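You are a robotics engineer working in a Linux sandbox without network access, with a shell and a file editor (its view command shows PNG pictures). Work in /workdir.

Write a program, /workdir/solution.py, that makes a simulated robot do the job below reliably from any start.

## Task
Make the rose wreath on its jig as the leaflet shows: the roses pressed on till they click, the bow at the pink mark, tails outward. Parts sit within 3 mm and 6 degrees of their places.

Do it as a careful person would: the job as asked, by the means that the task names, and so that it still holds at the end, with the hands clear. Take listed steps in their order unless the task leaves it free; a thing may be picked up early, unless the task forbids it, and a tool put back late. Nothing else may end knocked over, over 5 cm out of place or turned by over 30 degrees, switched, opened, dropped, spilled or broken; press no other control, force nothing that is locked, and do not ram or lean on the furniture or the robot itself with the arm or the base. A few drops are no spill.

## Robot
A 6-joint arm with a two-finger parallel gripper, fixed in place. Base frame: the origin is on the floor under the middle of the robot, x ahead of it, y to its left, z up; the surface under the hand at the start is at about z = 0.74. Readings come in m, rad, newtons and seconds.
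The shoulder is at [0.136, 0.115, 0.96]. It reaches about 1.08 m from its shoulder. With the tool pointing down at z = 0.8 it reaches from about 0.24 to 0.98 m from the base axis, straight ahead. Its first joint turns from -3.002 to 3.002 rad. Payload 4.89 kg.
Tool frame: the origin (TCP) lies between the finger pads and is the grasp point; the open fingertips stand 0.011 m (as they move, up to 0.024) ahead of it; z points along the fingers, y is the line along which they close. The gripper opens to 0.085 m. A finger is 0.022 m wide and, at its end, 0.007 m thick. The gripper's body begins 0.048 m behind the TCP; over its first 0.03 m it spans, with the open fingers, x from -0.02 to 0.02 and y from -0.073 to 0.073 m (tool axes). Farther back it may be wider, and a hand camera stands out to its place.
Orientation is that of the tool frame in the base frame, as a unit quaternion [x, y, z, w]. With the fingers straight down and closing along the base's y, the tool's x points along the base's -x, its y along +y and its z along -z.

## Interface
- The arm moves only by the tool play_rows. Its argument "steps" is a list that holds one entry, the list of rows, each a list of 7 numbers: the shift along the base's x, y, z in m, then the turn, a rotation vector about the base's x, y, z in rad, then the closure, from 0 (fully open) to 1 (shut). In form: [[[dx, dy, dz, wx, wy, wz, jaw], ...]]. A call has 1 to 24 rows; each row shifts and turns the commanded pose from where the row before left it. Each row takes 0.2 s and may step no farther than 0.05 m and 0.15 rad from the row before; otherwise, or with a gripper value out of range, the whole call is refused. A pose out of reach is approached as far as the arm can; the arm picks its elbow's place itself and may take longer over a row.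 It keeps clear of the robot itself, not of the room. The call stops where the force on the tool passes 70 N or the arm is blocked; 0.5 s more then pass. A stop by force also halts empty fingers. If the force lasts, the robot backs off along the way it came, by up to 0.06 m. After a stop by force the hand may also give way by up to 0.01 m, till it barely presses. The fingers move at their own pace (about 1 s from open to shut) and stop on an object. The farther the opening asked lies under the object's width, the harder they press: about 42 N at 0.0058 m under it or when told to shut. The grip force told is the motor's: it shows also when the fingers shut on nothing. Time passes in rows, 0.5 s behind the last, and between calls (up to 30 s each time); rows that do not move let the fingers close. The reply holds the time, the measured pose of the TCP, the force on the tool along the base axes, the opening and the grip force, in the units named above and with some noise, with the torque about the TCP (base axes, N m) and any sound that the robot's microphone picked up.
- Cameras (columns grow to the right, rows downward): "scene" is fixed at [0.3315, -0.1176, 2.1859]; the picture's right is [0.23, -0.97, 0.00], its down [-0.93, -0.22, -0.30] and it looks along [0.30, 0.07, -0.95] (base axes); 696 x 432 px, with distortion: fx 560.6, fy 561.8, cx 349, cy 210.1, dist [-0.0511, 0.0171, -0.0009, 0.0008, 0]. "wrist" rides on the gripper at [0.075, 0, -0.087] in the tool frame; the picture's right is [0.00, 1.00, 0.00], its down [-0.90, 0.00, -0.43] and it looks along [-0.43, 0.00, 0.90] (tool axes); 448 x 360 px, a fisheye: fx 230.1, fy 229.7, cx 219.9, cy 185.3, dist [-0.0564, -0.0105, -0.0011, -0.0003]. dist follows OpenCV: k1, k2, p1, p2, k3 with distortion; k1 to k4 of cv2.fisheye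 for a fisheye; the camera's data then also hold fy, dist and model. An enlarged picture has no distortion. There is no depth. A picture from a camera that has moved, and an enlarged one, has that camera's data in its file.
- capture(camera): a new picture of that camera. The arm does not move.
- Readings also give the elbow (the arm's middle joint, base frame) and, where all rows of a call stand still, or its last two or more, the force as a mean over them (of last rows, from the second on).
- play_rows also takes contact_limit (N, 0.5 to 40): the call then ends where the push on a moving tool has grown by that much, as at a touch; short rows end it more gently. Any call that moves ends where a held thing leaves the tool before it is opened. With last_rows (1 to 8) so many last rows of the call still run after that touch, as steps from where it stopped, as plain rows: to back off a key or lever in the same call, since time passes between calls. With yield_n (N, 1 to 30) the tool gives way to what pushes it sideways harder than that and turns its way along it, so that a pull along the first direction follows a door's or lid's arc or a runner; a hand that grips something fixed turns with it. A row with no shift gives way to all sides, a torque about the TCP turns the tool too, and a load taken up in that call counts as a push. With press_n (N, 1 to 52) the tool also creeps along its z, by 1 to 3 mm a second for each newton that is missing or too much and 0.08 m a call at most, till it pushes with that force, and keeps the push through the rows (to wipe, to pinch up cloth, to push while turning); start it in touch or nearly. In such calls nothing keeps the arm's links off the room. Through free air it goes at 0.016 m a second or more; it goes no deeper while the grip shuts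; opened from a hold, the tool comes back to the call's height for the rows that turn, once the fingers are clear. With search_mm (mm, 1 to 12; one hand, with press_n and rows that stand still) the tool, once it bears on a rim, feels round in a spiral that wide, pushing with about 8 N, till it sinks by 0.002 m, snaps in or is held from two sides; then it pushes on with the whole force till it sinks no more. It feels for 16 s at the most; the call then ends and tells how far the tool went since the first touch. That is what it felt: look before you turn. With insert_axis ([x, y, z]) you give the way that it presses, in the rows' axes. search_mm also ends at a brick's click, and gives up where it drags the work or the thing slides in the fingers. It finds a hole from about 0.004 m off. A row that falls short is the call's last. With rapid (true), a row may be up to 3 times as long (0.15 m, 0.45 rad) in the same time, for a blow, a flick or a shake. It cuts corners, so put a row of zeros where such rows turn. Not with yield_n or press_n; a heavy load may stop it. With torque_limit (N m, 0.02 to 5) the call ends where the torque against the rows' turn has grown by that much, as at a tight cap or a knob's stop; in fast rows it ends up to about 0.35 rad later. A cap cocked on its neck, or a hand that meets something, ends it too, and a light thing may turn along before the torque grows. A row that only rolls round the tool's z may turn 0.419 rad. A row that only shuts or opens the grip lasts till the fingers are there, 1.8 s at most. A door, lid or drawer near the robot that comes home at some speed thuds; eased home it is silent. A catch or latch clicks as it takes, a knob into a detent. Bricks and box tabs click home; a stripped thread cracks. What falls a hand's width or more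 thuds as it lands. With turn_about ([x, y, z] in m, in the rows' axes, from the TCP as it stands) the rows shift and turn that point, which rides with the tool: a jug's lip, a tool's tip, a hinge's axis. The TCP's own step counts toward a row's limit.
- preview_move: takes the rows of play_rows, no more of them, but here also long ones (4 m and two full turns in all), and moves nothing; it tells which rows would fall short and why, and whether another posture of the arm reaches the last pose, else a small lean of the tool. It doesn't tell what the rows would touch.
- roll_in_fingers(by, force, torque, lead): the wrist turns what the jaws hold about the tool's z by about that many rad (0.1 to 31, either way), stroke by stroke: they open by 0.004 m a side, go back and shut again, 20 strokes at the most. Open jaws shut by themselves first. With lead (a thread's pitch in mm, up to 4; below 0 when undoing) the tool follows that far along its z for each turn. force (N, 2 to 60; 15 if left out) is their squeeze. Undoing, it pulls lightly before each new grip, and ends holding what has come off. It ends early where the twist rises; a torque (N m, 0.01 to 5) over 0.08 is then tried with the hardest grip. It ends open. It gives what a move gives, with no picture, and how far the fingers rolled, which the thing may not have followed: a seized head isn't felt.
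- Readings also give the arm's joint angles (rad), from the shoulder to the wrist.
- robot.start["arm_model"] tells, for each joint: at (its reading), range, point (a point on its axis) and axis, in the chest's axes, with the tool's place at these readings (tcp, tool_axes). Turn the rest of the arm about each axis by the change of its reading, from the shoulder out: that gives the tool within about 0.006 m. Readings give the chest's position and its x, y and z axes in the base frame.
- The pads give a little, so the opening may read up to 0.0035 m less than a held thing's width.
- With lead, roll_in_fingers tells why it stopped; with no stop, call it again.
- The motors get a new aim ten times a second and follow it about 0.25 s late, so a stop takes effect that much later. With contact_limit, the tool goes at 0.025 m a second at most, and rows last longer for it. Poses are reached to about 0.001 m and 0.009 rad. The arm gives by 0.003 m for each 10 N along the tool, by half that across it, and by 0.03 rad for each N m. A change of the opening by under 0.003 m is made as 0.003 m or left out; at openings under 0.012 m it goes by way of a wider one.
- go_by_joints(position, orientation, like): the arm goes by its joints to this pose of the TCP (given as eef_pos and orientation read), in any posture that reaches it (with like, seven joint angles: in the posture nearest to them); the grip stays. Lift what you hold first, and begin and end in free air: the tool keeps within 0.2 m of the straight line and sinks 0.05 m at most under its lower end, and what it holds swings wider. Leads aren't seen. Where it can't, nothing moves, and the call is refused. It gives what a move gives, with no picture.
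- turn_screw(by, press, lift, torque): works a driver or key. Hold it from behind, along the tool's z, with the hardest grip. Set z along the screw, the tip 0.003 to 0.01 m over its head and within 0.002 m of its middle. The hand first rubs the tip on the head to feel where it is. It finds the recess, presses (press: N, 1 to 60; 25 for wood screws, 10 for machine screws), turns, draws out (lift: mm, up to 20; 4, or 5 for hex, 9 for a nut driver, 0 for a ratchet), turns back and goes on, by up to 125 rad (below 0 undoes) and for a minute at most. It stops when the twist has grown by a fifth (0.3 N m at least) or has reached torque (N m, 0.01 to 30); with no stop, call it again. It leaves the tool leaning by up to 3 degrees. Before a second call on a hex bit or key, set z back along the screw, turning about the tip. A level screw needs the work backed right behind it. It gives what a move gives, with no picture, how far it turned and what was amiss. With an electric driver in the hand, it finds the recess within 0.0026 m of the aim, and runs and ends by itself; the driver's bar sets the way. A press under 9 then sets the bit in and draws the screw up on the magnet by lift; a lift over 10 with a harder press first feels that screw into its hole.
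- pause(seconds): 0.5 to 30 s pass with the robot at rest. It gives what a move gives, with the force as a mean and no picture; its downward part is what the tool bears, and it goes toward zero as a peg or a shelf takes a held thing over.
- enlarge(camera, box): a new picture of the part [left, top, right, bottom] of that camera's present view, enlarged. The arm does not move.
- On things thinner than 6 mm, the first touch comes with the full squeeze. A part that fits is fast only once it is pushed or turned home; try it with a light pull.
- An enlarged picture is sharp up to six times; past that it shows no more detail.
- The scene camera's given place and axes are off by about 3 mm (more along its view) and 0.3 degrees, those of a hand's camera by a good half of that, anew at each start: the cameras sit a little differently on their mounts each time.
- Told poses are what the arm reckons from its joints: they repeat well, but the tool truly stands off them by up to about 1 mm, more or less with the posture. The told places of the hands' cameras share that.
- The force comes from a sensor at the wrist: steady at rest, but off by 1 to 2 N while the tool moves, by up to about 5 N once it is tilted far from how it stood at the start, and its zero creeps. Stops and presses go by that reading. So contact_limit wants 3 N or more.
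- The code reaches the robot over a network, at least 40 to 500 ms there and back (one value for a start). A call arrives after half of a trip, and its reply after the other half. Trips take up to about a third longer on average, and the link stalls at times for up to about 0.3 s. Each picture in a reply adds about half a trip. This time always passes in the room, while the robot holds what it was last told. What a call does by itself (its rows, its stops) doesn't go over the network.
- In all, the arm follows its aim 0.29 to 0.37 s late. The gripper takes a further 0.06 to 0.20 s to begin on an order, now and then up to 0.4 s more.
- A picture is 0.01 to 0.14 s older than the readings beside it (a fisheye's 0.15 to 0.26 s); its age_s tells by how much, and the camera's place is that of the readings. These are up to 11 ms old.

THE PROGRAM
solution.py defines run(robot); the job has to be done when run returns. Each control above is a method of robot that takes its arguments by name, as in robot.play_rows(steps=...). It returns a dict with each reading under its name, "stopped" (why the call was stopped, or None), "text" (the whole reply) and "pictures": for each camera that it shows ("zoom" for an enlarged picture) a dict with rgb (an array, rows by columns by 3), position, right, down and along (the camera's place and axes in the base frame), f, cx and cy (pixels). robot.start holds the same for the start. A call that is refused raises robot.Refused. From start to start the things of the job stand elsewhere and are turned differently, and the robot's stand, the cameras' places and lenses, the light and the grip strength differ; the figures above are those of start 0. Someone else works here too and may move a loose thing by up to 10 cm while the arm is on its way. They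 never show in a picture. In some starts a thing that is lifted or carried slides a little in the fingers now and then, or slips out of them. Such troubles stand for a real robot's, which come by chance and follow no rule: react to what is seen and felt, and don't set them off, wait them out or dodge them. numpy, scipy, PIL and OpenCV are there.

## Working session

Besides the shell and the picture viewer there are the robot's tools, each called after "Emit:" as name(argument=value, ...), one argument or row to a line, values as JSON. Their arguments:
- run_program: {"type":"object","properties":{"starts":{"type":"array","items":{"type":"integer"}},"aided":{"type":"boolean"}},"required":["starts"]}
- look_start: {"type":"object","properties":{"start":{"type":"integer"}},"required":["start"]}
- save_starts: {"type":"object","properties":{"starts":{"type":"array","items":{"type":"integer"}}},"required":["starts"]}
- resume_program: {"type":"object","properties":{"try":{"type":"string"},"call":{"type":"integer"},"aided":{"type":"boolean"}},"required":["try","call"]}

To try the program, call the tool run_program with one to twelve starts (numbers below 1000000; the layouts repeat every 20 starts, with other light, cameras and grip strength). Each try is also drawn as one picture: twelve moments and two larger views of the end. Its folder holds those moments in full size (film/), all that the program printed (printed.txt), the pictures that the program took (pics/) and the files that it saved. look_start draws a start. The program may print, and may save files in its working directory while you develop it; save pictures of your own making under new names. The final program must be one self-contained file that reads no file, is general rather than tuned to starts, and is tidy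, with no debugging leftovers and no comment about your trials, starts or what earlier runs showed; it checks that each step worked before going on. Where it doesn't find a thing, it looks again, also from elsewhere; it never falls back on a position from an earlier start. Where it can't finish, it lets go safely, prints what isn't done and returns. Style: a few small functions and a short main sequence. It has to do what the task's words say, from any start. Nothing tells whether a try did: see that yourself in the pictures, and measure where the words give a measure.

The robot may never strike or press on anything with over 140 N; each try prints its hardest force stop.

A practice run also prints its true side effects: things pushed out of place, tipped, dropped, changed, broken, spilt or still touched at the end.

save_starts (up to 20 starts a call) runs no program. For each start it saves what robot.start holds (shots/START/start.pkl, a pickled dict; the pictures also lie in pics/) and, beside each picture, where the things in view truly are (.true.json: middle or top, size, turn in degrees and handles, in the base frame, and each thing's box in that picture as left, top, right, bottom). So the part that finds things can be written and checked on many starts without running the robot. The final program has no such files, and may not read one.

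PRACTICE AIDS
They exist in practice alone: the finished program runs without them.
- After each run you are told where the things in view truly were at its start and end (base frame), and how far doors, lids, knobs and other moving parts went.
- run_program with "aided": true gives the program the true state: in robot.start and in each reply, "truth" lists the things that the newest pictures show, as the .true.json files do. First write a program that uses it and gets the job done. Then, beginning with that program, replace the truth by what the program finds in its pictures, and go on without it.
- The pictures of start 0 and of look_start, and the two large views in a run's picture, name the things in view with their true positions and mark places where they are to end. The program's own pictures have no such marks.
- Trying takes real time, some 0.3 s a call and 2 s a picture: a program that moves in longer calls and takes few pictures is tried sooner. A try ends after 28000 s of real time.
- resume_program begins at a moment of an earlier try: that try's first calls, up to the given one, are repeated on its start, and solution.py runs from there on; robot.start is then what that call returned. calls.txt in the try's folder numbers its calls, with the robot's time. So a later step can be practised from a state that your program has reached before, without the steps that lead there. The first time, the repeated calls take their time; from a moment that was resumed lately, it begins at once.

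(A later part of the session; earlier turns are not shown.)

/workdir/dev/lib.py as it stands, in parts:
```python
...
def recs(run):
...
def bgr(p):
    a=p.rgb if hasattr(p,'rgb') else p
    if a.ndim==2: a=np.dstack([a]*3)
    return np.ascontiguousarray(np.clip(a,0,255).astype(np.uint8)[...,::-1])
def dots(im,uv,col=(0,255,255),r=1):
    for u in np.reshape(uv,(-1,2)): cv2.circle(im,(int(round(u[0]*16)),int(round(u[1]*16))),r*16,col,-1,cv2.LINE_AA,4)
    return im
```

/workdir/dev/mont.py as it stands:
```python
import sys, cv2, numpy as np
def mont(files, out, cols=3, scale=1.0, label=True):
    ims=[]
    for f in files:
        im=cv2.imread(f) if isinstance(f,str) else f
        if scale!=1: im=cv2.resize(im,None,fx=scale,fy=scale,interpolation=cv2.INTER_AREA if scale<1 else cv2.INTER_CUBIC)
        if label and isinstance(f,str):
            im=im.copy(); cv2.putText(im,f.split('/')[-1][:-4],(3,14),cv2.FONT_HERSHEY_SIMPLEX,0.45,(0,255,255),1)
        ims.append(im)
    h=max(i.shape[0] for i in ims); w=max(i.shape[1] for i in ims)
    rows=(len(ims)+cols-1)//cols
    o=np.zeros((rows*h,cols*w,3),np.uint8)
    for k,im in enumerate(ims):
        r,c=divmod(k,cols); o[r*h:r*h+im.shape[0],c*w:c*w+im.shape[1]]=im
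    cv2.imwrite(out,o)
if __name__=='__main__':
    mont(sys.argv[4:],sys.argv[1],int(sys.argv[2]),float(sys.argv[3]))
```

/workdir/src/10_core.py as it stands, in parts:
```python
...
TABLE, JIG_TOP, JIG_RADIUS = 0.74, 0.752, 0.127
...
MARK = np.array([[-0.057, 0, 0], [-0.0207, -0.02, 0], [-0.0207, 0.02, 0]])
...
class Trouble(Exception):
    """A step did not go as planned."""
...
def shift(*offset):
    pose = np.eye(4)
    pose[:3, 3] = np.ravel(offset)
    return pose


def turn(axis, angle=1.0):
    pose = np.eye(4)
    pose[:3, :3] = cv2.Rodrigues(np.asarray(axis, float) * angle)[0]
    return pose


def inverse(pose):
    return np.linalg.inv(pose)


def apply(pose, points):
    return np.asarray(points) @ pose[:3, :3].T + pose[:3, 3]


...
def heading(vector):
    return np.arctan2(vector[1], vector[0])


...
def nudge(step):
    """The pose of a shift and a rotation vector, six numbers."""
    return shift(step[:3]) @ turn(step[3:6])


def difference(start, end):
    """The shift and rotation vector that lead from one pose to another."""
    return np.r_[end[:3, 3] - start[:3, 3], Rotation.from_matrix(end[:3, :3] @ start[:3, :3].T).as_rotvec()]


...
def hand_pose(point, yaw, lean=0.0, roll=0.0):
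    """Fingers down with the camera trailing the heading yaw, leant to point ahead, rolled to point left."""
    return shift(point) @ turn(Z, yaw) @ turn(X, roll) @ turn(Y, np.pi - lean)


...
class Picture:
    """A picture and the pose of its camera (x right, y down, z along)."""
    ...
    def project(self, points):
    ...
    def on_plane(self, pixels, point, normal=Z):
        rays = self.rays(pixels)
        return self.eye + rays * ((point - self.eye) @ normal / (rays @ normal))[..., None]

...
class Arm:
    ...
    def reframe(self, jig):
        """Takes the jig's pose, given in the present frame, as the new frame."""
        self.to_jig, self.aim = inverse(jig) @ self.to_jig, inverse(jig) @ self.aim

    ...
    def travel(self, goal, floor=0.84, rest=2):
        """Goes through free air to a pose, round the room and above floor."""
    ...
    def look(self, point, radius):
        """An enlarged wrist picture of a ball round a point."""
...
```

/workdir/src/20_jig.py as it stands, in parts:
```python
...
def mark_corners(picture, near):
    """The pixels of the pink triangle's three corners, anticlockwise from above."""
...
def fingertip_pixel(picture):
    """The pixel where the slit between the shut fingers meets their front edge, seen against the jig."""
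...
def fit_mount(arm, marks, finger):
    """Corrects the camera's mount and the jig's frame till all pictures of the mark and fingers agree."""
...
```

```bash
cd /workdir && cat src/20_jig.py && cat dev/rec.py dev/lib.py dev/e3.py && ls runs
```

```text
# ---------------------------------------------------------------- finding the jig

def pinkness(rgb):
    return np.minimum(rgb[..., 0], rgb[..., 2]) - rgb[..., 1]


def ring_kernel(inner, outer, step):
    radius = np.linalg.norm(grid(np.eye(4), outer, step), axis=-1)
    return ((radius >= inner) & (radius <= outer)).astype(np.uint8)


def spot_mark(picture):
    """How clearly a picture shows a pink spot amid yellow wood, and where."""
    points = grid(shift(0.4, 0, JIG_TOP), (0.8, 1.1), 0.004)
    pink = pinkness(cv2.GaussianBlur(picture.sample(points), (0, 0), 1.2))
    score = pink - cv2.dilate(pink, ring_kernel(0.036, 0.055, 0.004))
    return score.max(), points[np.unravel_index(score.argmax(), score.shape)]


def edge_points(picture, layer, places, normals, reach):
    """Where a layer of the picture falls most steeply along each normal, within reach of its place."""
    offsets = np.linspace(-reach, reach, 41)
    fall = -np.gradient(picture.sample(places[:, None] + offsets[:, None] * normals[:, None], layer), axis=1)
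    weight = np.maximum(fall - 0.5 * fall.max(1, keepdims=True), 0) + 1e-9
    return places + normals * (weight @ offsets / weight.sum(1))[:, None]


def mark_corners(picture, near):
    """The pixels of the pink triangle's three corners, anticlockwise from above."""
    points = grid(shift(near), 0.05, 0.0005)
    layer = cv2.GaussianBlur(pinkness(picture.rgb), (0, 0), 0.8)
    pink = picture.sample(points, layer + 255) - 255
    level = (np.percentile(pink, 98) + np.median(pink[pink > -250])) / 2
    contours = cv2.findContours((pink > level).astype(np.uint8), cv2.RETR_EXTERNAL, cv2.CHAIN_APPROX_NONE)[0]
    outline = max(contours, key=cv2.contourArea)[:, 0]
    area, corners = cv2.minEnclosingTriangle(np.float32(points[outline[:, 1], outline[:, 0], None, :2] * 1000))
    if not 550 < area < 950:
        raise Trouble("the pink mark isn't clear")
    corners = np.c_[corners[:, 0] / 1000, np.full(3, near[2])]
    corners = corners[np.argsort(np.arctan2(*(corners - corners.mean(0)).T[1::-1]))]
    sides = []
    for a, b in zip(corners, np.roll(corners, -1, 0)):
        places = a + np.linspace(0.15, 0.85, 30)[:, None] * (b - a)
        edge = edge_points(picture, layer, places, np.tile(unit(np.cross(b - a, Z)), (30, 1)), 0.002)
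        du, dv, u, v = cv2.fitLine(np.float32(picture.project(edge)), cv2.DIST_HUBER, 0, 0.01, 0.01).ravel()
        sides.append(np.cross([u, v, 1.0], [u + 100.0 * du, v + 100.0 * dv, 1.0]))
    meets = np.cross(np.roll(sides, 1, 0), sides)
    return meets[:, :2] / meets[:, 2:]


def jig_pose(picture, near):
    """The jig's pose by the mark: of its three corners the tip is the one that puts the disc's rim right."""
    corners = picture.on_plane(mark_corners(picture, near), near)
    colour = np.log(cv2.GaussianBlur(picture.rgb, (0, 0), 1) + 10)
    yellow = colour[..., 1] - colour[..., 2]
    around = np.linspace(0, 2 * np.pi, 90)[None]
    options = []
    for tip in corners:
        pose = shift(*tip[:2], 0) @ turn(Z, heading(corners.mean(0) - tip)) @ shift(-MARK[0])
        inner, outer = (picture.sample(apply(pose, polar(JIG_RADIUS + d, around, JIG_TOP)), yellow)
                        for d in (-0.006, 0.008))
        options.append((np.median(inner - outer), pose))
    return max(options, key=lambda option: option[0])[1]


def find_jig(arm):
    """Finds the jig, first from afar and then from above, and makes its frame the arm's."""
    pictures = arm.robot.start["pictures"]
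    for attempt in range(5):
        score, mark = max(spot_mark(Picture(data, told_pose(data))) for data in pictures.values())
        if score > 55:
            break
        inward = shift(*-0.1 * arm.tool[:2, 3], 0.05) if np.hypot(*arm.tool[:2, 3]) > 0.45 else shift(0, 0, 0.05)
        arm.line(turn(Z, -0.3 * np.sign(arm.tool[1, 3])) @ inward @ arm.aim, rest=2)
        pictures = {name: arm.robot.capture(camera=name)["pictures"][name] for name in pictures}
    else:
        raise Trouble("the jig isn't in sight")
    arm.line(hand_pose([*0.95 * mark[:2], 1.02], heading(mark)), pace=0.04, rest=2)
    arm.reframe(jig_pose(arm.look(mark, 0.18), mark))


def fingertip_pixel(picture):
    """The pixel where the slit between the shut fingers meets their front edge, seen against the jig."""
    rgb = cv2.GaussianBlur(picture.rgb, (0, 0), 0.8)
    edge = picture.tool @ shift(FINGER_EDGE)

    def find(layer, places, normal, reach):
        normals = np.tile(edge[:3, :3] @ normal, (len(places), 1))
        return np.median(apply(inverse(edge), edge_points(picture, layer, apply(edge, places), normals, reach)), 0)

    row = np.outer(np.linspace(-0.003, 0.003, 15), Y)
    across = grid(edge @ turn(Y, np.pi / 2) @ shift(0.008, 0, 0), (0.014, 0.012), 0.0002)
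    wood = picture.sample(across, rgb[..., 1] - rgb[..., 2]).mean(1)
    front = apply(inverse(edge), across[np.gradient(ndimage.gaussian_filter1d(wood, 2)).argmin(), 0])[2]
    strip = picture.sample(apply(edge, np.outer(np.arange(-90, 91) * 0.0001, Y)[:, None]
                                 + np.outer(front - np.linspace(0.002, 0.006, 9), Z)), rgb[..., 1]).mean(1)
    slit = np.convolve(strip, np.r_[np.full(20, 0.3), np.full(12, -1), np.full(20, 0.3)], "valid")
    middle = (slit.argmax() + 25.5 - 90) * 0.0001
    front = find(rgb[..., 2] - rgb[..., 1], row + [0, middle, front], Z, 0.002)[2]
    return picture.project(apply(edge, [0, middle, front]))


def fit_mount(arm, marks, finger):
    """Corrects the camera's mount and the jig's frame till all pictures of the mark and fingers agree."""
    near = MARK.mean(0) + JIG_TOP * Z
    pixels = []
    for picture in marks:
        corners = mark_corners(picture, near)
        pixels.append(np.roll(corners, -picture.on_plane(corners, near)[:, 0].argmin(), 0))
    tip = fingertip_pixel(finger)

    def unpack(x):
        return nudge(x[:6]), shift(x[6:9]) @ turn(Z, x[9])

    def misses(x):
        mount, jig = unpack(x)
        rows = [x[:3] / 10, x[3:6] / 30]
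        targets = [apply(jig, MARK + JIG_TOP * Z)] * len(marks) + [apply(finger.tool, FINGER_EDGE)]
        for picture, seen, points in zip([*marks, finger], [*pixels, tip], targets):
            moved = Picture(picture.data, picture.pose @ mount)
            rows.append((moved.project(points) - seen).ravel() * np.linalg.norm(points - moved.eye, axis=-1).mean()
                        / moved.focal[0])
        return np.concatenate(rows) * 1000

    fit = least_squares(misses, np.zeros(10), x_scale=0.001, loss="soft_l1", f_scale=0.2)
    return (*unpack(fit.x), fit)


FINGER_EDGE = np.array([0.011, 0, 0.024])

import pickle
REC={}
def keep(k,pic,**kw):
    ok,buf=cv2.imencode('.png',pic.data['rgb'])
    REC.setdefault(k,[]).append(dict(data=dict(pic.data,rgb=buf),pose=pic.pose,tool=getattr(pic,'tool',None),**kw))
def dump(): pickle.dump(REC,open('REC.pkl','wb'))
import glob,pickle,sys,json
sys.path.insert(0,'/workdir/dev')
from mont import mont
for _f in sorted(glob.glob('/workdir/src/[1-8]*.py')): exec(compile(open(_f).read(),_f,'exec'))
np.set_printoptions(suppress=True,linewidth=200,precision=4)
def recs(run):
    R=pickle.load(open(glob.glob(f'/workdir/runs/{run}/REC.pkl')[0],'rb'))
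    for k,v in R.items():
        if isinstance(v,list) and v and isinstance(v[0],dict) and 'data' in v[0]:
            out=[]
            for d in v:
                p=Picture(dict(d['data'],rgb=cv2.imdecode(d['data']['rgb'],1)),d['pose']); p.tool=d['tool']; p.info=d; out.append(p)
            R[k]=out
    return R
def bgr(p):
    a=p.rgb if hasattr(p,'rgb') else p
    if a.ndim==2: a=np.dstack([a]*3)
    return np.ascontiguousarray(np.clip(a,0,255).astype(np.uint8)[...,::-1])
def dots(im,uv,col=(0,255,255),r=1):
    for u in np.reshape(uv,(-1,2)): cv2.circle(im,(int(round(u[0]*16)),int(round(u[1]*16))),r*16,col,-1,cv2.LINE_AA,4)
    return im
def run(robot):
  try:
    arm=Arm(robot); find_jig(arm); REC['to_jig']=arm.to_jig
    M=MARK.mean(0)+[0,0,JIG_TOP]
    for yaw,z,back in ((0,0.95,0.0),(1.57,0.95,0.0),(-1.57,0.95,0),(-2.0,0.82,0.03),(2.0,0.82,0.03),(0,0.82,0.03)):
        goal=hand_pose([*M[:2],z],yaw)@shift(-back,0,0)
        arm.travel(goal,floor=0.79)
        keep('mark',arm.look(M,0.04))
    arm.grip(0); arm.follow([],rest=2)
    keep('finger',arm.look(apply(arm.tool,FINGER_EDGE),0.022)); arm.grip(FULL_OPENING)
    keep('leaflet',arm.view(np.array([0.22,0,0.8]),0.33,0.4,unit(np.array([0.5,0,-0.8]))))
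    for x,y in ((0.14,0.34),(-0.24,0.34),(-0.22,0),(-0.24,-0.34),(0.14,-0.34)):
        keep('survey',arm.view(np.array([x,y,TABLE]),0.28,0.42))
    T=arm.reading['truth']; REC['truth']=T
    for t in sorted(T,key=lambda t:-wrap(heading(apply(arm.to_jig,t['centre']))+0.001)%(2*np.pi)):
        c=apply(arm.to_jig,t['centre'])
        if t['name'] in ('leaflet',) or 'block' in t['name']: continue
        try:
            keep(t['name'],arm.view(c,0.12 if 'arc' in t['name'] else 0.065),centre=c,truth=t)
            if 'pick' in t['name']:
                a=heading(c-arm.base[:3,3])
                for d in (-0.9,0.9): keep(t['name'],arm.view(c,0.065,want=polar(np.sin(0.6),a+d,-np.cos(0.6))),centre=c,truth=t)
        except Trouble as e: print(t['name'],c,e)
  finally: dump()
002_start0
003_start0
004_start2
005_start0
005_start14
006_start0
007_start10
007_start15
007_start17
007_start18
007_start19
007_start2
007_start4
007_start5
007_start6
007_start9
```

```bash
cd /workdir && ls runs/007_start2 && cat dev/mont.py dev/util.py && cat > dev/t1.py <<'E'
exec(open('/workdir/dev/lib.py').read())
R=recs('007_start2')
for t in R['truth']: print(t)
print(R['to_jig'])
E
python3 dev/t1.py
```

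```text
REC.pkl
calls.txt
film
film.png
pics
printed.txt
solution.py
import sys, cv2, numpy as np
def mont(files, out, cols=3, scale=1.0, label=True):
    ims=[]
    for f in files:
        im=cv2.imread(f) if isinstance(f,str) else f
        if scale!=1: im=cv2.resize(im,None,fx=scale,fy=scale,interpolation=cv2.INTER_AREA if scale<1 else cv2.INTER_CUBIC)
        if label and isinstance(f,str):
            im=im.copy(); cv2.putText(im,f.split('/')[-1][:-4],(3,14),cv2.FONT_HERSHEY_SIMPLEX,0.45,(0,255,255),1)
        ims.append(im)
    h=max(i.shape[0] for i in ims); w=max(i.shape[1] for i in ims)
    rows=(len(ims)+cols-1)//cols
    o=np.zeros((rows*h,cols*w,3),np.uint8)
    for k,im in enumerate(ims):
        r,c=divmod(k,cols); o[r*h:r*h+im.shape[0],c*w:c*w+im.shape[1]]=im
    cv2.imwrite(out,o)
if __name__=='__main__':
    mont(sys.argv[4:],sys.argv[1],int(sys.argv[2]),float(sys.argv[3]))
import numpy as np, cv2, json, pickle, glob, sys
sys.path.insert(0,'/workdir/dev')
from mont import mont
def load(path):
    d=json.load(open(path[:-4]+'.json')); d={k:(np.array(v) if isinstance(v,list) else v) for k,v in d.items()}
    d['rgb']=cv2.imread(path)[...,::-1].copy(); return d
def proj(c,P):
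    P=np.asarray(P,float); q=(P-c['position'])@np.array([c['right'],c['down'],c['along']]).T
    z=np.maximum(q[...,2],1e-6); x,y=q[...,0]/z,q[...,1]/z; r2=x*x+y*y
    m=c.get('model')
    if m=='fisheye':
        r=np.hypot(q[...,0],q[...,1])+1e-12; th=np.arctan2(r,q[...,2]); k=c['dist']; t2=th*th
        s=th*(1+t2*(k[0]+t2*(k[1]+t2*(k[2]+t2*k[3]))))/r; x,y=q[...,0]*s,q[...,1]*s
    elif m=='radial':
        k=c['dist']; s=1+r2*(k[0]+r2*(k[1]+r2*k[4])); x,y=x*s+2*k[2]*x*y+k[3]*(r2+2*x*x),y*s+k[2]*(r2+2*y*y)+2*k[3]*x*y
    return np.stack([c['f']*x+c['cx'],c.get('fy',c['f'])*y+c['cy']],-1)
def ray(c,uv):
    uv=np.asarray(uv,float); pts=uv.reshape(-1,1,2)
    K=np.array([[c['f'],0,c['cx']],[0,c.get('fy',c['f']),c['cy']],[0,0,1]])
    m=c.get('model')
    if m=='fisheye': n=cv2.fisheye.undistortPoints(pts,K,c['dist'])
    else: n=cv2.undistortPoints(pts,K,c.get('dist',np.zeros(5)))
    n=n.reshape(-1,2); d=np.c_[n,np.ones(len(n))]@np.array([c['right'],c['down'],c['along']])
    return (d/np.linalg.norm(d,axis=1,keepdims=True)).reshape(uv.shape[:-1]+(3,))
def onz(c,uv,z):
    d=ray(c,uv); return c['position']+d*((z-c['position'][2])/d[...,2:])
def rect(c,centre,half,res,z,yaw=0):
    hx,hy=(half,half) if np.isscalar(half) else half
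    a=np.arange(hx,-hx,-res); b=np.arange(hy,-hy,-res); A,B=np.meshgrid(a,b,indexing='ij')
    P=np.stack([centre[0]+A*np.cos(yaw)-B*np.sin(yaw),centre[1]+A*np.sin(yaw)+B*np.cos(yaw),A*0+z],-1)
    uv=proj(c,P).astype(np.float32)
    return cv2.remap(c['rgb'],uv[...,0],uv[...,1],cv2.INTER_LINEAR)
def tri(cams,uvs):
    A=np.zeros((3,3));b=np.zeros(3)
    for c,uv in zip(cams,uvs):
        d=ray(c,uv); M=np.eye(3)-np.outer(d,d); A+=M; b+=M@c['position']
    return np.linalg.solve(A,b)
{'name': 'dowelled boxwood arc', 'centre': [0.557, 0.222, 0.763], 'size': [0.069, 0.182, 0.045], 'yaw': -129.0, 'tilt': 0, 'foot_top_z': [0.74, 0.785]}
{'name': 'plain boxwood arc', 'centre': [0.614, 0.052, 0.751], 'size': [0.069, 0.182, 0.022], 'yaw': -88.0, 'tilt': 0, 'foot_top_z': [0.74, 0.763]}
{'name': 'dowelled boxwood arc', 'centre': [0.592, -0.147, 0.763], 'size': [0.069, 0.182, 0.045], 'yaw': -38.0, 'tilt': 0, 'foot_top_z': [0.74, 0.785]}
{'name': 'plain boxwood arc', 'centre': [0.78, -0.24, 0.751], 'size': [0.069, 0.182, 0.022], 'yaw': 5.0, 'tilt': 0, 'foot_top_z': [0.74, 0.762]}
{'name': 'leaf collar', 'centre': [0.987, 0.336, 0.746], 'size': [0.078, 0.082, 0.012], 'yaw': -29.0, 'tilt': 0, 'foot_top_z': [0.74, 0.752]}
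{'name': 'leaf collar', 'centre': [0.766, 0.284, 0.746], 'size': [0.078, 0.082, 0.012], 'yaw': 10.0, 'tilt': 0, 'foot_top_z': [0.74, 0.752]}
{'name': 'leaf collar', 'centre': [0.896, -0.226, 0.746], 'size': [0.078, 0.082, 0.012], 'yaw': -14.0, 'tilt': 0, 'foot_top_z': [0.74, 0.752]}
{'name': 'leaf collar', 'centre': [1.085, -0.279, 0.746], 'size': [0.078, 0.082, 0.012], 'yaw': 112.0, 'tilt': 0, 'foot_top_z': [0.74, 0.752]}
{'name': 'berry pick', 'centre': [0.78, 0.407, 0.756], 'size': [0.033, 0.031, 0.058], 'yaw': 37.0, 'tilt': 90, 'foot_top_z': [0.74, 0.771]}
{'name': 'berry pick', 'centre': [0.824, 0.339, 0.756], 'size': [0.033, 0.031, 0.058], 'yaw': -78.0, 'tilt': 90, 'foot_top_z': [0.74, 0.771]}
{'name': 'bow pick', 'centre': [0.93, -0.465, 0.773], 'size': [0.074, 0.073, 0.049], 'yaw': -64.0, 'tilt': 2, 'foot_top_z': [0.747, 0.799]}
{'name': 'rose head', 'centre': [0.647, 0.476, 0.761], 'size': [0.05, 0.049, 0.042], 'yaw': -26.0, 'tilt': 0, 'foot_top_z': [0.74, 0.782]}
{'name': 'rose head', 'centre': [0.889, 0.185, 0.761], 'size': [0.05, 0.049, 0.042], 'yaw': 108.0, 'tilt': 0, 'foot_top_z': [0.74, 0.782]}
{'name': 'rose head', 'centre': [0.735, -0.4, 0.761], 'size': [0.05, 0.049, 0.042], 'yaw': -74.0, 'tilt': 0, 'foot_top_z': [0.74, 0.782]}
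{'name': 'rose head', 'centre': [0.625, -0.387, 0.761], 'size': [0.05, 0.049, 0.042], 'yaw': -49.0, 'tilt': 0, 'foot_top_z': [0.74, 0.782]}
{'name': 'bow block', 'centre': [0.948, -0.457, 0.754], 'size': [0.06, 0.06, 0.028], 'yaw': -64.0, 'tilt': 0, 'foot_top_z': [0.74, 0.768]}
[[ 1.      0.0022  0.     -0.8088]
 [-0.0022  1.      0.      0.0036]
 [ 0.      0.      1.      0.    ]
 [ 0.      0.      0.      1.    ]]
```

View /workdir/start0/pics/000_scene.png

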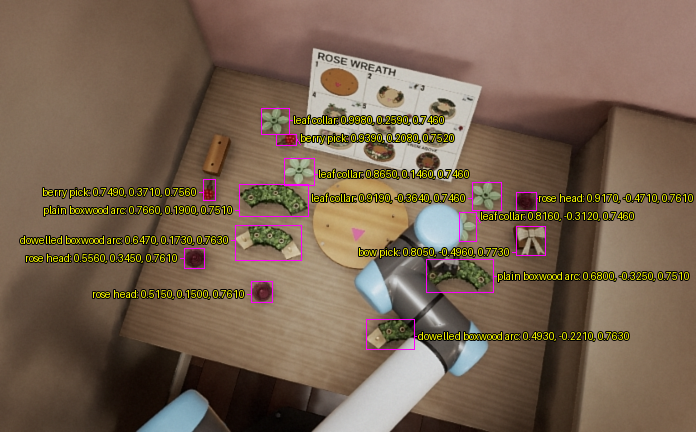

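```bash
cd /workdir && ls runs/003_start0/pics | tail -30 && python3 dev/mont.py /tmp/a.png 2 1.3 runs/003_start0/pics/076_zoom.png runs/003_start0/pics/078_zoom.png
```

```text
056_zoom.json
056_zoom.png
061_zoom.json
061_zoom.png
064_zoom.json
064_zoom.png
065_zoom.json
065_zoom.png
068_zoom.json
068_zoom.png
069_zoom.json
069_zoom.png
070_zoom.json
070_zoom.png
071_zoom.json
071_zoom.png
072_zoom.json
072_zoom.png
073_zoom.json
073_zoom.png
074_zoom.json
074_zoom.png
075_zoom.json
075_zoom.png
076_zoom.json
076_zoom.png
078_zoom.json
078_zoom.png
079_wrist.json
079_wrist.png
```

View /tmp/a.png

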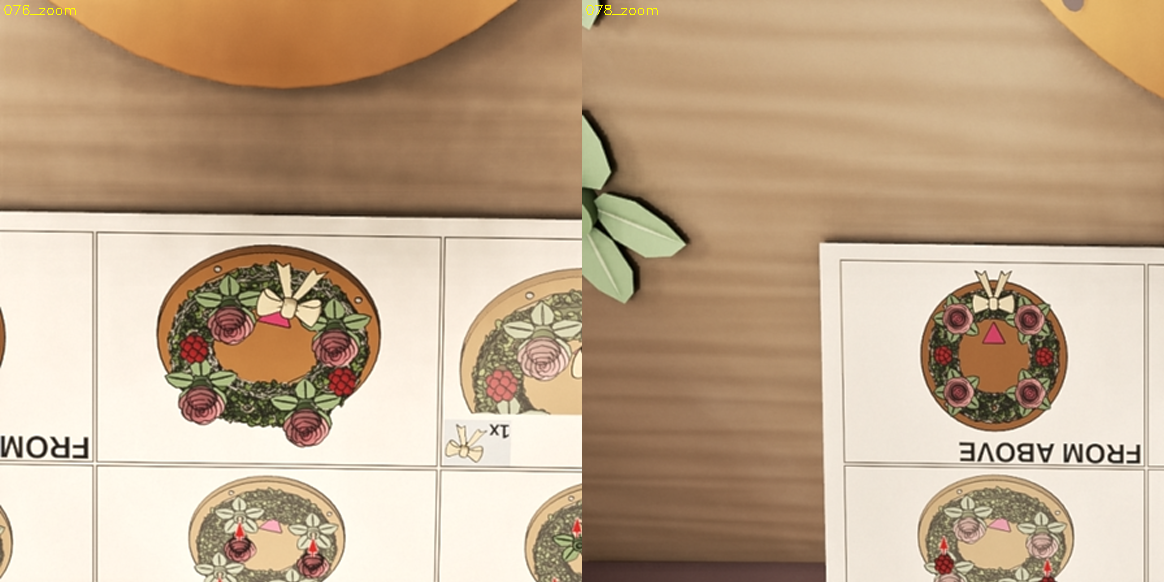

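```bash
cd /workdir && cat > dev/t2.py <<'E'
exec(open('/workdir/dev/lib.py').read())
im=cv2.imread('runs/003_start0/pics/078_zoom.png')[195:345,245:395]
a=cv2.resize(im,None,fx=5,fy=5,interpolation=cv2.INTER_CUBIC)
R=recs('007_start4')
ims=[bgr(p) for p in R['leaf collar']]
mont(ims,'/tmp/b.png',2,0.84)
b=cv2.imread('/tmp/b.png')
mont([a,b],'/tmp/a.png',2)
E
python3 dev/t2.py
```

```text
(no output)
```

View /tmp/a.png

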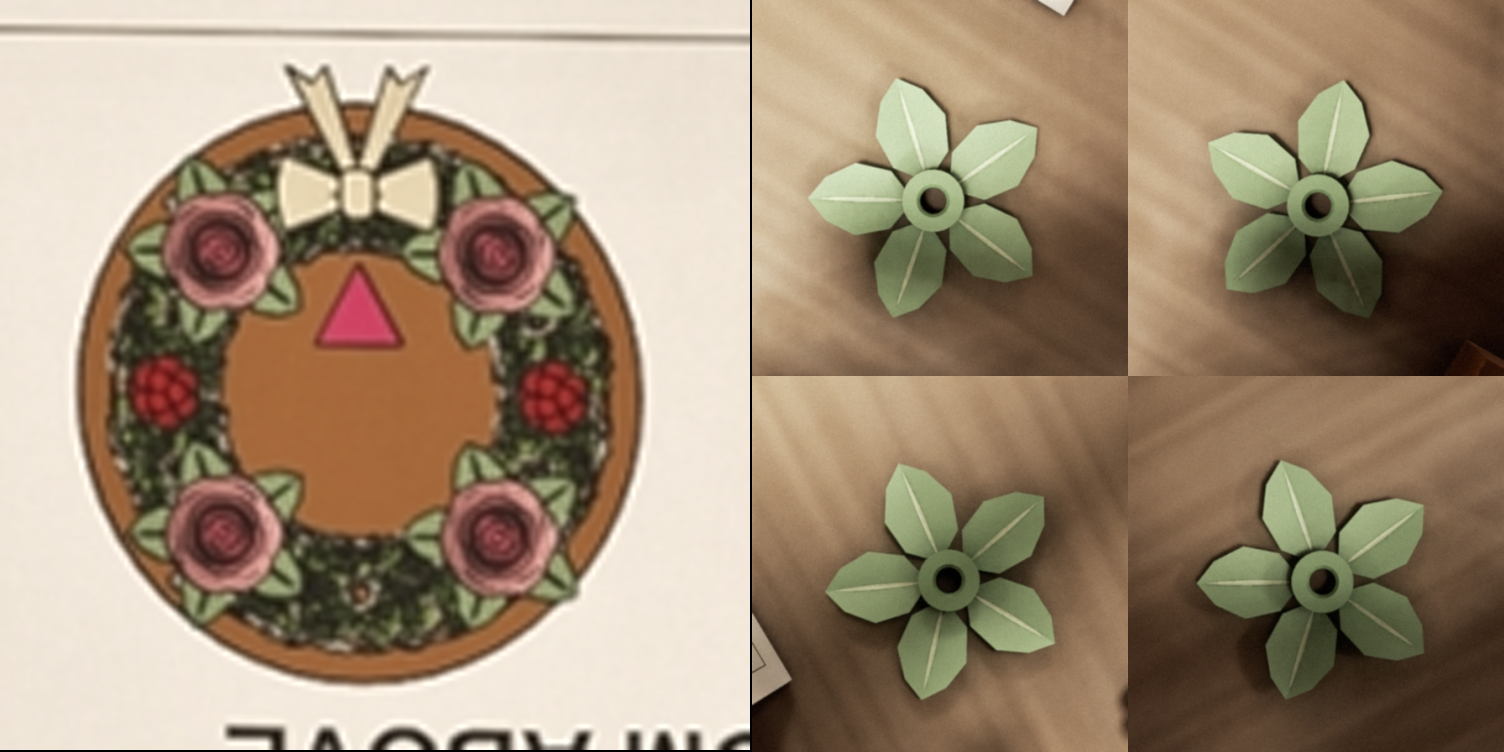

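```bash
cd /workdir
cat > dev/t2.py <<'E'
exec(open('/workdir/dev/lib.py').read())
ims=[]
for s in (2,4,5,6,9,10,15,17,18,19):
    R=recs(f'007_start{s}')
    p=R['leaflet'][0]
    ims.append(bgr(p))
mont(ims,'/tmp/a.png',5,0.7)
E
python3 dev/t2.py
```

```text
(no output)
```

View /tmp/a.png

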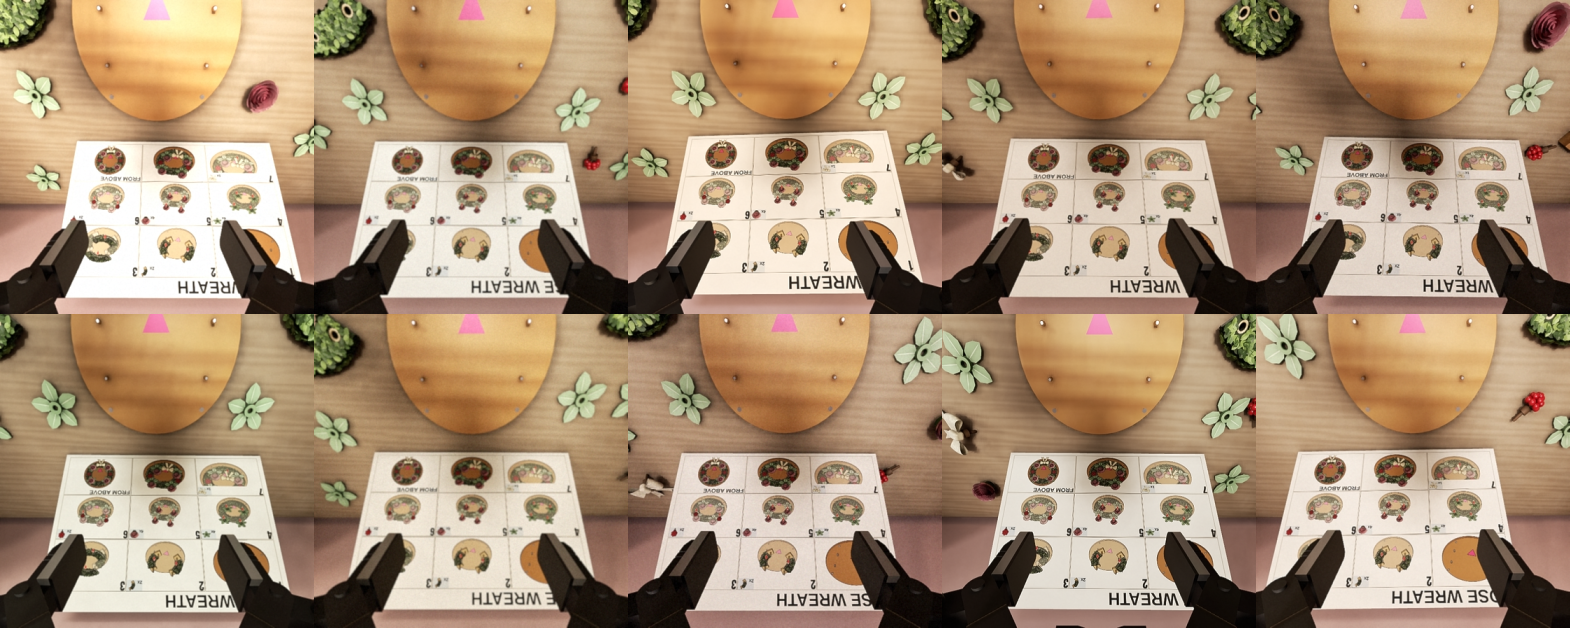

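```bash
cd /workdir && cat > dev/t3.py <<'E'
exec(open('/workdir/dev/lib.py').read())
import time
ims=[]
S=(2,4,5,6,9,10,15,17,18,19)
D={s:recs(f'007_start{s}') for s in S}
for FINGER_EDGE in (np.array([0.011,0,0.024]),np.array([0.011,0,0.0215])):
  print(FINGER_EDGE)
  for s in S:
    R=D[s]
    t=time.time()
    try:
        m,j,fit=fit_mount(None,R['mark'],R['finger'][0])
    except Exception as e:
        print(s,e); continue
    print(s,np.round(fit.x*1000,2),'rms',np.round(np.sqrt(np.mean(fit.fun[6:]**2)),3),np.round(fit.fun[-2:],2),round(time.time()-t,2))
    p=R['finger'][0]
    if len(ims)<10: ims.append(dots(bgr(np.clip(p.rgb*2.2,0,255)),fingertip_pixel(p),r=2))
mont(ims,'/tmp/a.png',5,0.7)
E
python3 dev/t3.py
```

```text
[0.011 0.    0.024]
2 [ 1.33 -2.12  3.25 -3.49  1.83 -3.    0.4   2.04 -2.59  1.3 ] rms 0.116 [ 0.16 -0.04] 0.29
4 [-1.11 -1.16  0.87  1.98  0.81  1.34 -0.61 -0.35 -3.49  1.7 ] rms 0.105 [-0.04 -0.03] 0.23
5 [  2.49  -7.29   9.57   0.03  -0.78  -1.2   -2.27   2.67 -11.15  -0.2 ] rms 0.118 [ 0.02 -0.04] 0.33
6 [  0.16  -5.13  13.19   0.38  -1.14   1.1    0.56  -0.09 -12.16   1.98] rms 0.141 [-0.06 -0.05] 0.26
9 [  0.5   -5.95  11.3    1.87   3.46  -2.89  -1.24   1.35 -12.53   3.85] rms 0.109 [ 0.11 -0.05] 0.27
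10 [ 3.07 -1.98  2.38  2.94 -1.05 -3.57 -1.56  3.12 -2.32  3.61] rms 0.145 [ 0.12 -0.04] 0.36
15 [  0.21  -5.61  12.75   0.04  -0.48   4.15   0.68   0.68 -12.75   1.07] rms 0.12 [-0.14 -0.05] 0.25
17 [  0.15  -4.17  12.32   0.18   0.13   0.19   1.27   0.51 -11.9    1.41] rms 0.108 [-0.01 -0.05] 0.34
18 [ -0.8   -5.04   8.44   0.48  -1.24  -0.09  -0.31  -0.94 -12.07   0.25] rms 0.167 [-0.02 -0.05] 0.26
19 [  1.59  -3.74  11.52   2.37   3.58   2.52   0.8    3.36 -11.07  -0.69] rms 0.11 [-0.06 -0.05] 0.29
[0.011  0.     0.0215]
2 [ 1.3  -4.99  9.2  -3.61  2.05 -3.41  0.41  2.04 -9.19  1.77] rms 0.12 [ 0.17 -0.05] 0.25
4 [ -1.13  -3.97   6.79   2.02   0.92   1.11  -0.61  -0.34 -10.08   1.97] rms 0.112 [-0.03 -0.05] 0.27
5 [ 2.49 -6.21  7.32  0.03 -0.78 -1.12 -2.27  2.67 -8.65 -0.28] rms 0.119 [ 0.02 -0.04] 0.32
6 [ 0.17 -4.   10.81  0.4  -1.21  1.15  0.57 -0.09 -9.53  1.91] rms 0.139 [-0.06 -0.05] 0.25
9 [  0.51  -4.88   9.04   1.81   3.43  -2.86  -1.23   1.35 -10.02   3.8 ] rms 0.108 [ 0.11 -0.05] 0.23
10 [ 3.06 -0.92  0.2   2.96 -1.01 -3.56 -1.56  3.12  0.13  3.6 ] rms 0.144 [ 0.12 -0.01] 0.27
15 [  0.2   -4.59  10.59   0.    -0.46   4.11   0.68   0.68 -10.36   1.1 ] rms 0.119 [-0.13 -0.05] 0.26
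17 [ 0.15 -3.11 10.08  0.13  0.12  0.2   1.27  0.51 -9.41  1.39] rms 0.106 [-0.02 -0.05] 0.29
18 [-0.79 -3.92  6.08  0.46 -1.28 -0.07 -0.31 -0.94 -9.46  0.23] rms 0.167 [-0.02 -0.05] 0.24
19 [ 1.6  -2.59  9.09  2.33  3.52  2.62  0.8   3.36 -8.36 -0.8 ] rms 0.11 [-0.07 -0.05] 0.3
```

View /tmp/a.png

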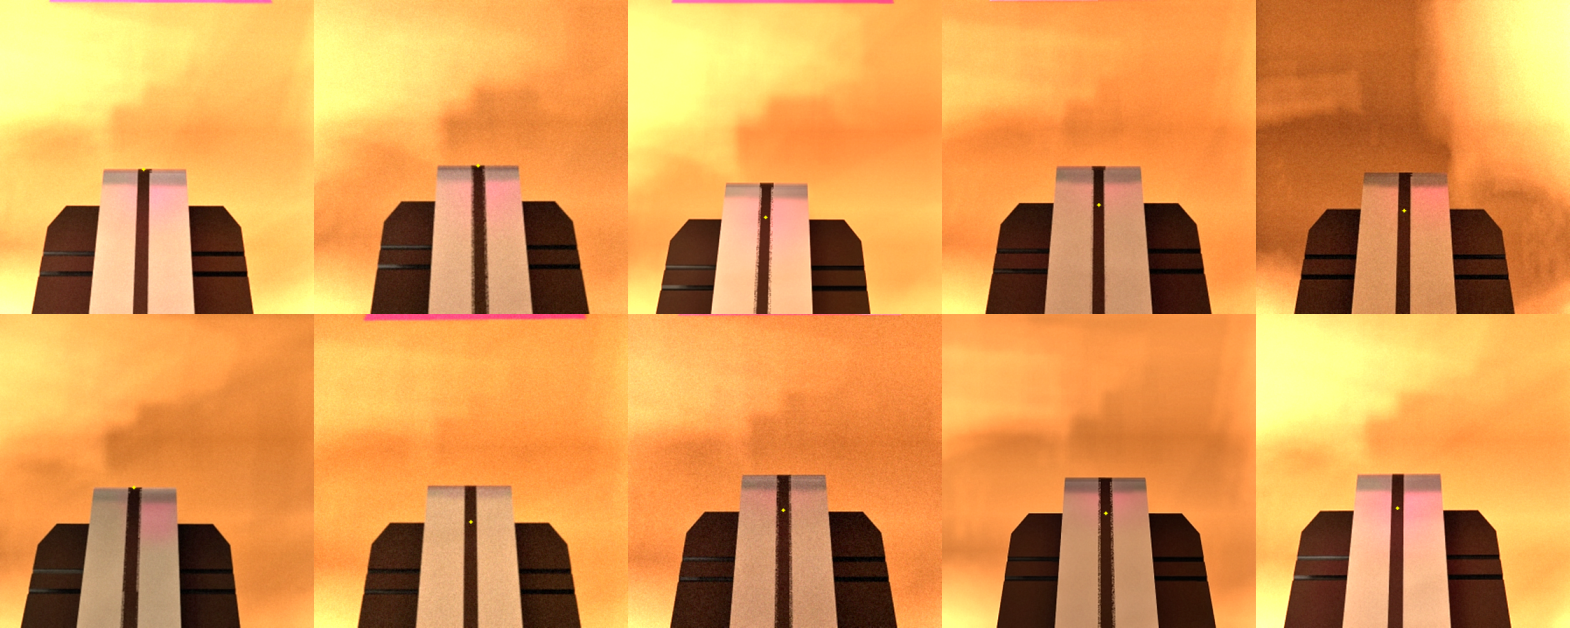

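```bash
cd /workdir && python3 - <<'E'
s=open('src/20_jig.py').read()
i=s.index('def fingertip_pixel')
s=s[:i]+'''def fit_mount(pictures):
    """The corrections of the camera's mount and the jig's frame that make all pictures of the mark agree."""
    near = MARK.mean(0) + JIG_TOP * Z
    pixels = []
    for picture in pictures:
        corners = mark_corners(picture, near)
        pixels.append(np.roll(corners, -picture.on_plane(corners, near)[:, 0].argmin(), 0))

    def unpack(x):
        return nudge(x[:6]), shift(*x[6:8], 0) @ turn(Z, x[8])

    def misses(x):
        mount, jig = unpack(x)
        rows = [x[:3] / 30, x[3:6] / 60]
        for picture, seen in zip(pictures, pixels):
            moved = Picture(picture.data, picture.pose @ mount)
            scale = np.linalg.norm(near - moved.eye) / moved.focal[0]
            rows.append((moved.project(apply(jig, MARK + JIG_TOP * Z)) - seen).ravel() * scale)
        return np.concatenate(rows) * 1000

    fit = least_squares(misses, np.zeros(9), x_scale=0.001, loss="soft_l1", f_scale=0.2)
    if np.median(np.abs(fit.fun)) > 0.3:
        raise Trouble("the pictures of the pink mark disagree")
    return unpack(fit.x)


def calibrate(arm):
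    """Looks at the mark from six sides to learn how the camera sits on the hand."""
    middle = MARK.mean(0) + JIG_TOP * Z
    pictures = []
    for yaw, height, back in ((0, 0.95, 0), (1.57, 0.95, 0), (2, 0.82, 0.03), (0, 0.82, 0.03), (-2, 0.82, 0.03),
                              (-1.57, 0.95, 0)):
        arm.travel(hand_pose([*middle[:2], height], yaw) @ shift(-back, 0, 0), floor=0.79)
        pictures.append(arm.look(middle, 0.04))
    mount, jig = fit_mount(pictures)
    arm.mount = arm.mount @ mount
    arm.reframe(jig)
'''
open('src/20_jig.py','w').write(s)
s=open('dev/lib.py').read()
s+='''
def calib(run):
    """recs with the mount calibration applied"""
    import os
    R=recs(run)
    m,j=fit_mount(R['mark']); J=inverse(j)
    for k,v in R.items():
        if isinstance(v,list) and v and isinstance(v[0],Picture):
            out=[]
            for p in v:
                q=Picture(p.data,J@p.pose@m); q.tool=J@p.tool; q.info=dict(p.info)
                if 'centre' in q.info: q.info['centre']=apply(J,q.info['centre'])
                out.append(q)
            R[k]=out
    R['to_jig']=J@R['to_jig']; R['mount']=m
    for t in R['truth']: t['c']=apply(R['to_jig'],t['centre']); t['a']=np.radians(t['yaw'])+heading(R['to_jig'][:3,0])
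    return R
S7=(2,4,5,6,9,10,15,17,18,19)
'''
open('dev/lib.py','w').write(s)
E
cat > dev/t4.py <<'E'
exec(open('/workdir/dev/lib.py').read())
ims=[]
for s in S7:
    R=calib(f'007_start{s}')
    print(s,np.round(difference(np.eye(4),R['mount'])*1000,1),[t['c'] for t in R['truth'] if t['name']=='leaflet'])
    if s in (4,9,15): ims+=[bgr(p) for p in R['survey']]
mont(ims,'/tmp/a.png',5,0.7)
E
python3 dev/t4.py
```

```text
2 [ 1.3 -1.   1.  -3.5  1.   1.6] []
4 [-1.1  0.3 -2.3  2.   1.   0. ] []
5 [ 2.5 -2.5 -0.4  0.1 -0.8 -1. ] []
6 [ 0.2  0.1  2.2  0.5 -1.1 -1.3] []
9 [ 0.5 -0.6  0.   1.6  3.1 -1.1] []
10 [ 3.1 -1.   0.3  3.  -1.7 -0.2] []
15 [ 0.2 -0.2  1.3 -0.1  0.1  1. ] []
17 [ 0.2  0.9  1.6 -0.   0.3 -0.9] []
18 [-0.8  0.1 -2.4  0.4 -1.  -2. ] []
19 [1.7 1.  1.6 2.3 3.7 0.9] []
```

View /tmp/a.png

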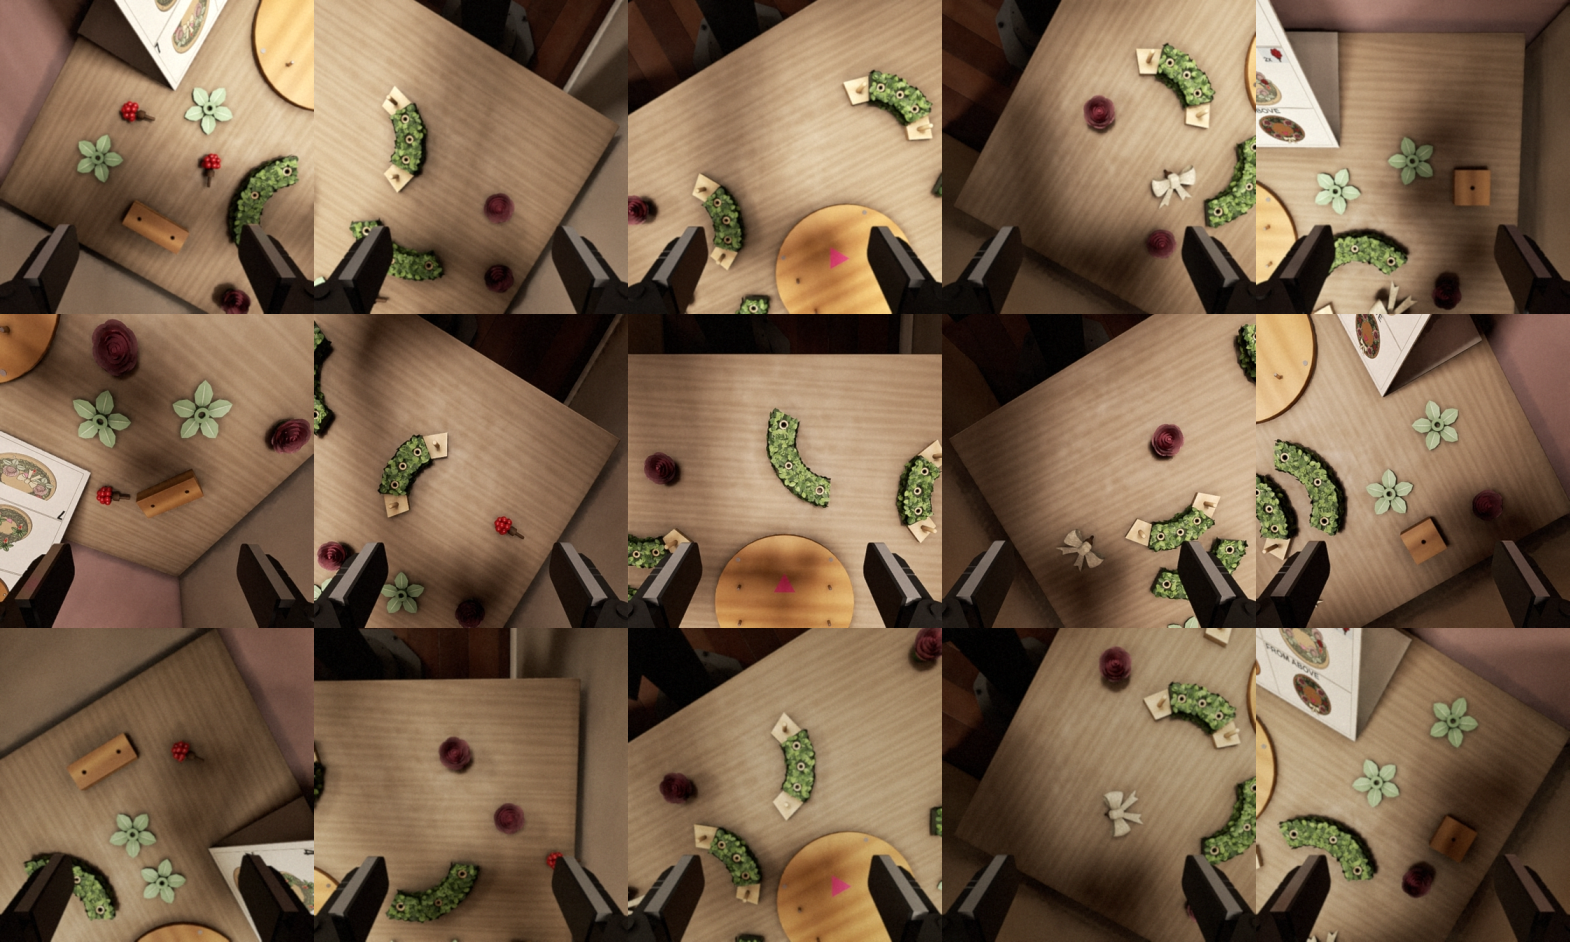

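```bash
cd /workdir && cat > dev/t4.py <<'E'
exec(open('/workdir/dev/lib.py').read())
D={s:calib(f'007_start{s}') for s in S7}
ims=[]
for s in (4,9,15):
    R=D[s]
    ims+=[bgr(p) for p in R['dowelled boxwood arc']+R['plain boxwood arc']]
mont(ims,'/tmp/a.png',4,0.85)
ims=[]
for s in S7:
    R=D[s]
    ims+=[bgr(p)[74:-74,74:-74] for p in R['rose head']]
mont(ims,'/tmp/b.png',8,0.65)
E
python3 dev/t4.py
```

```text
(no output)
```

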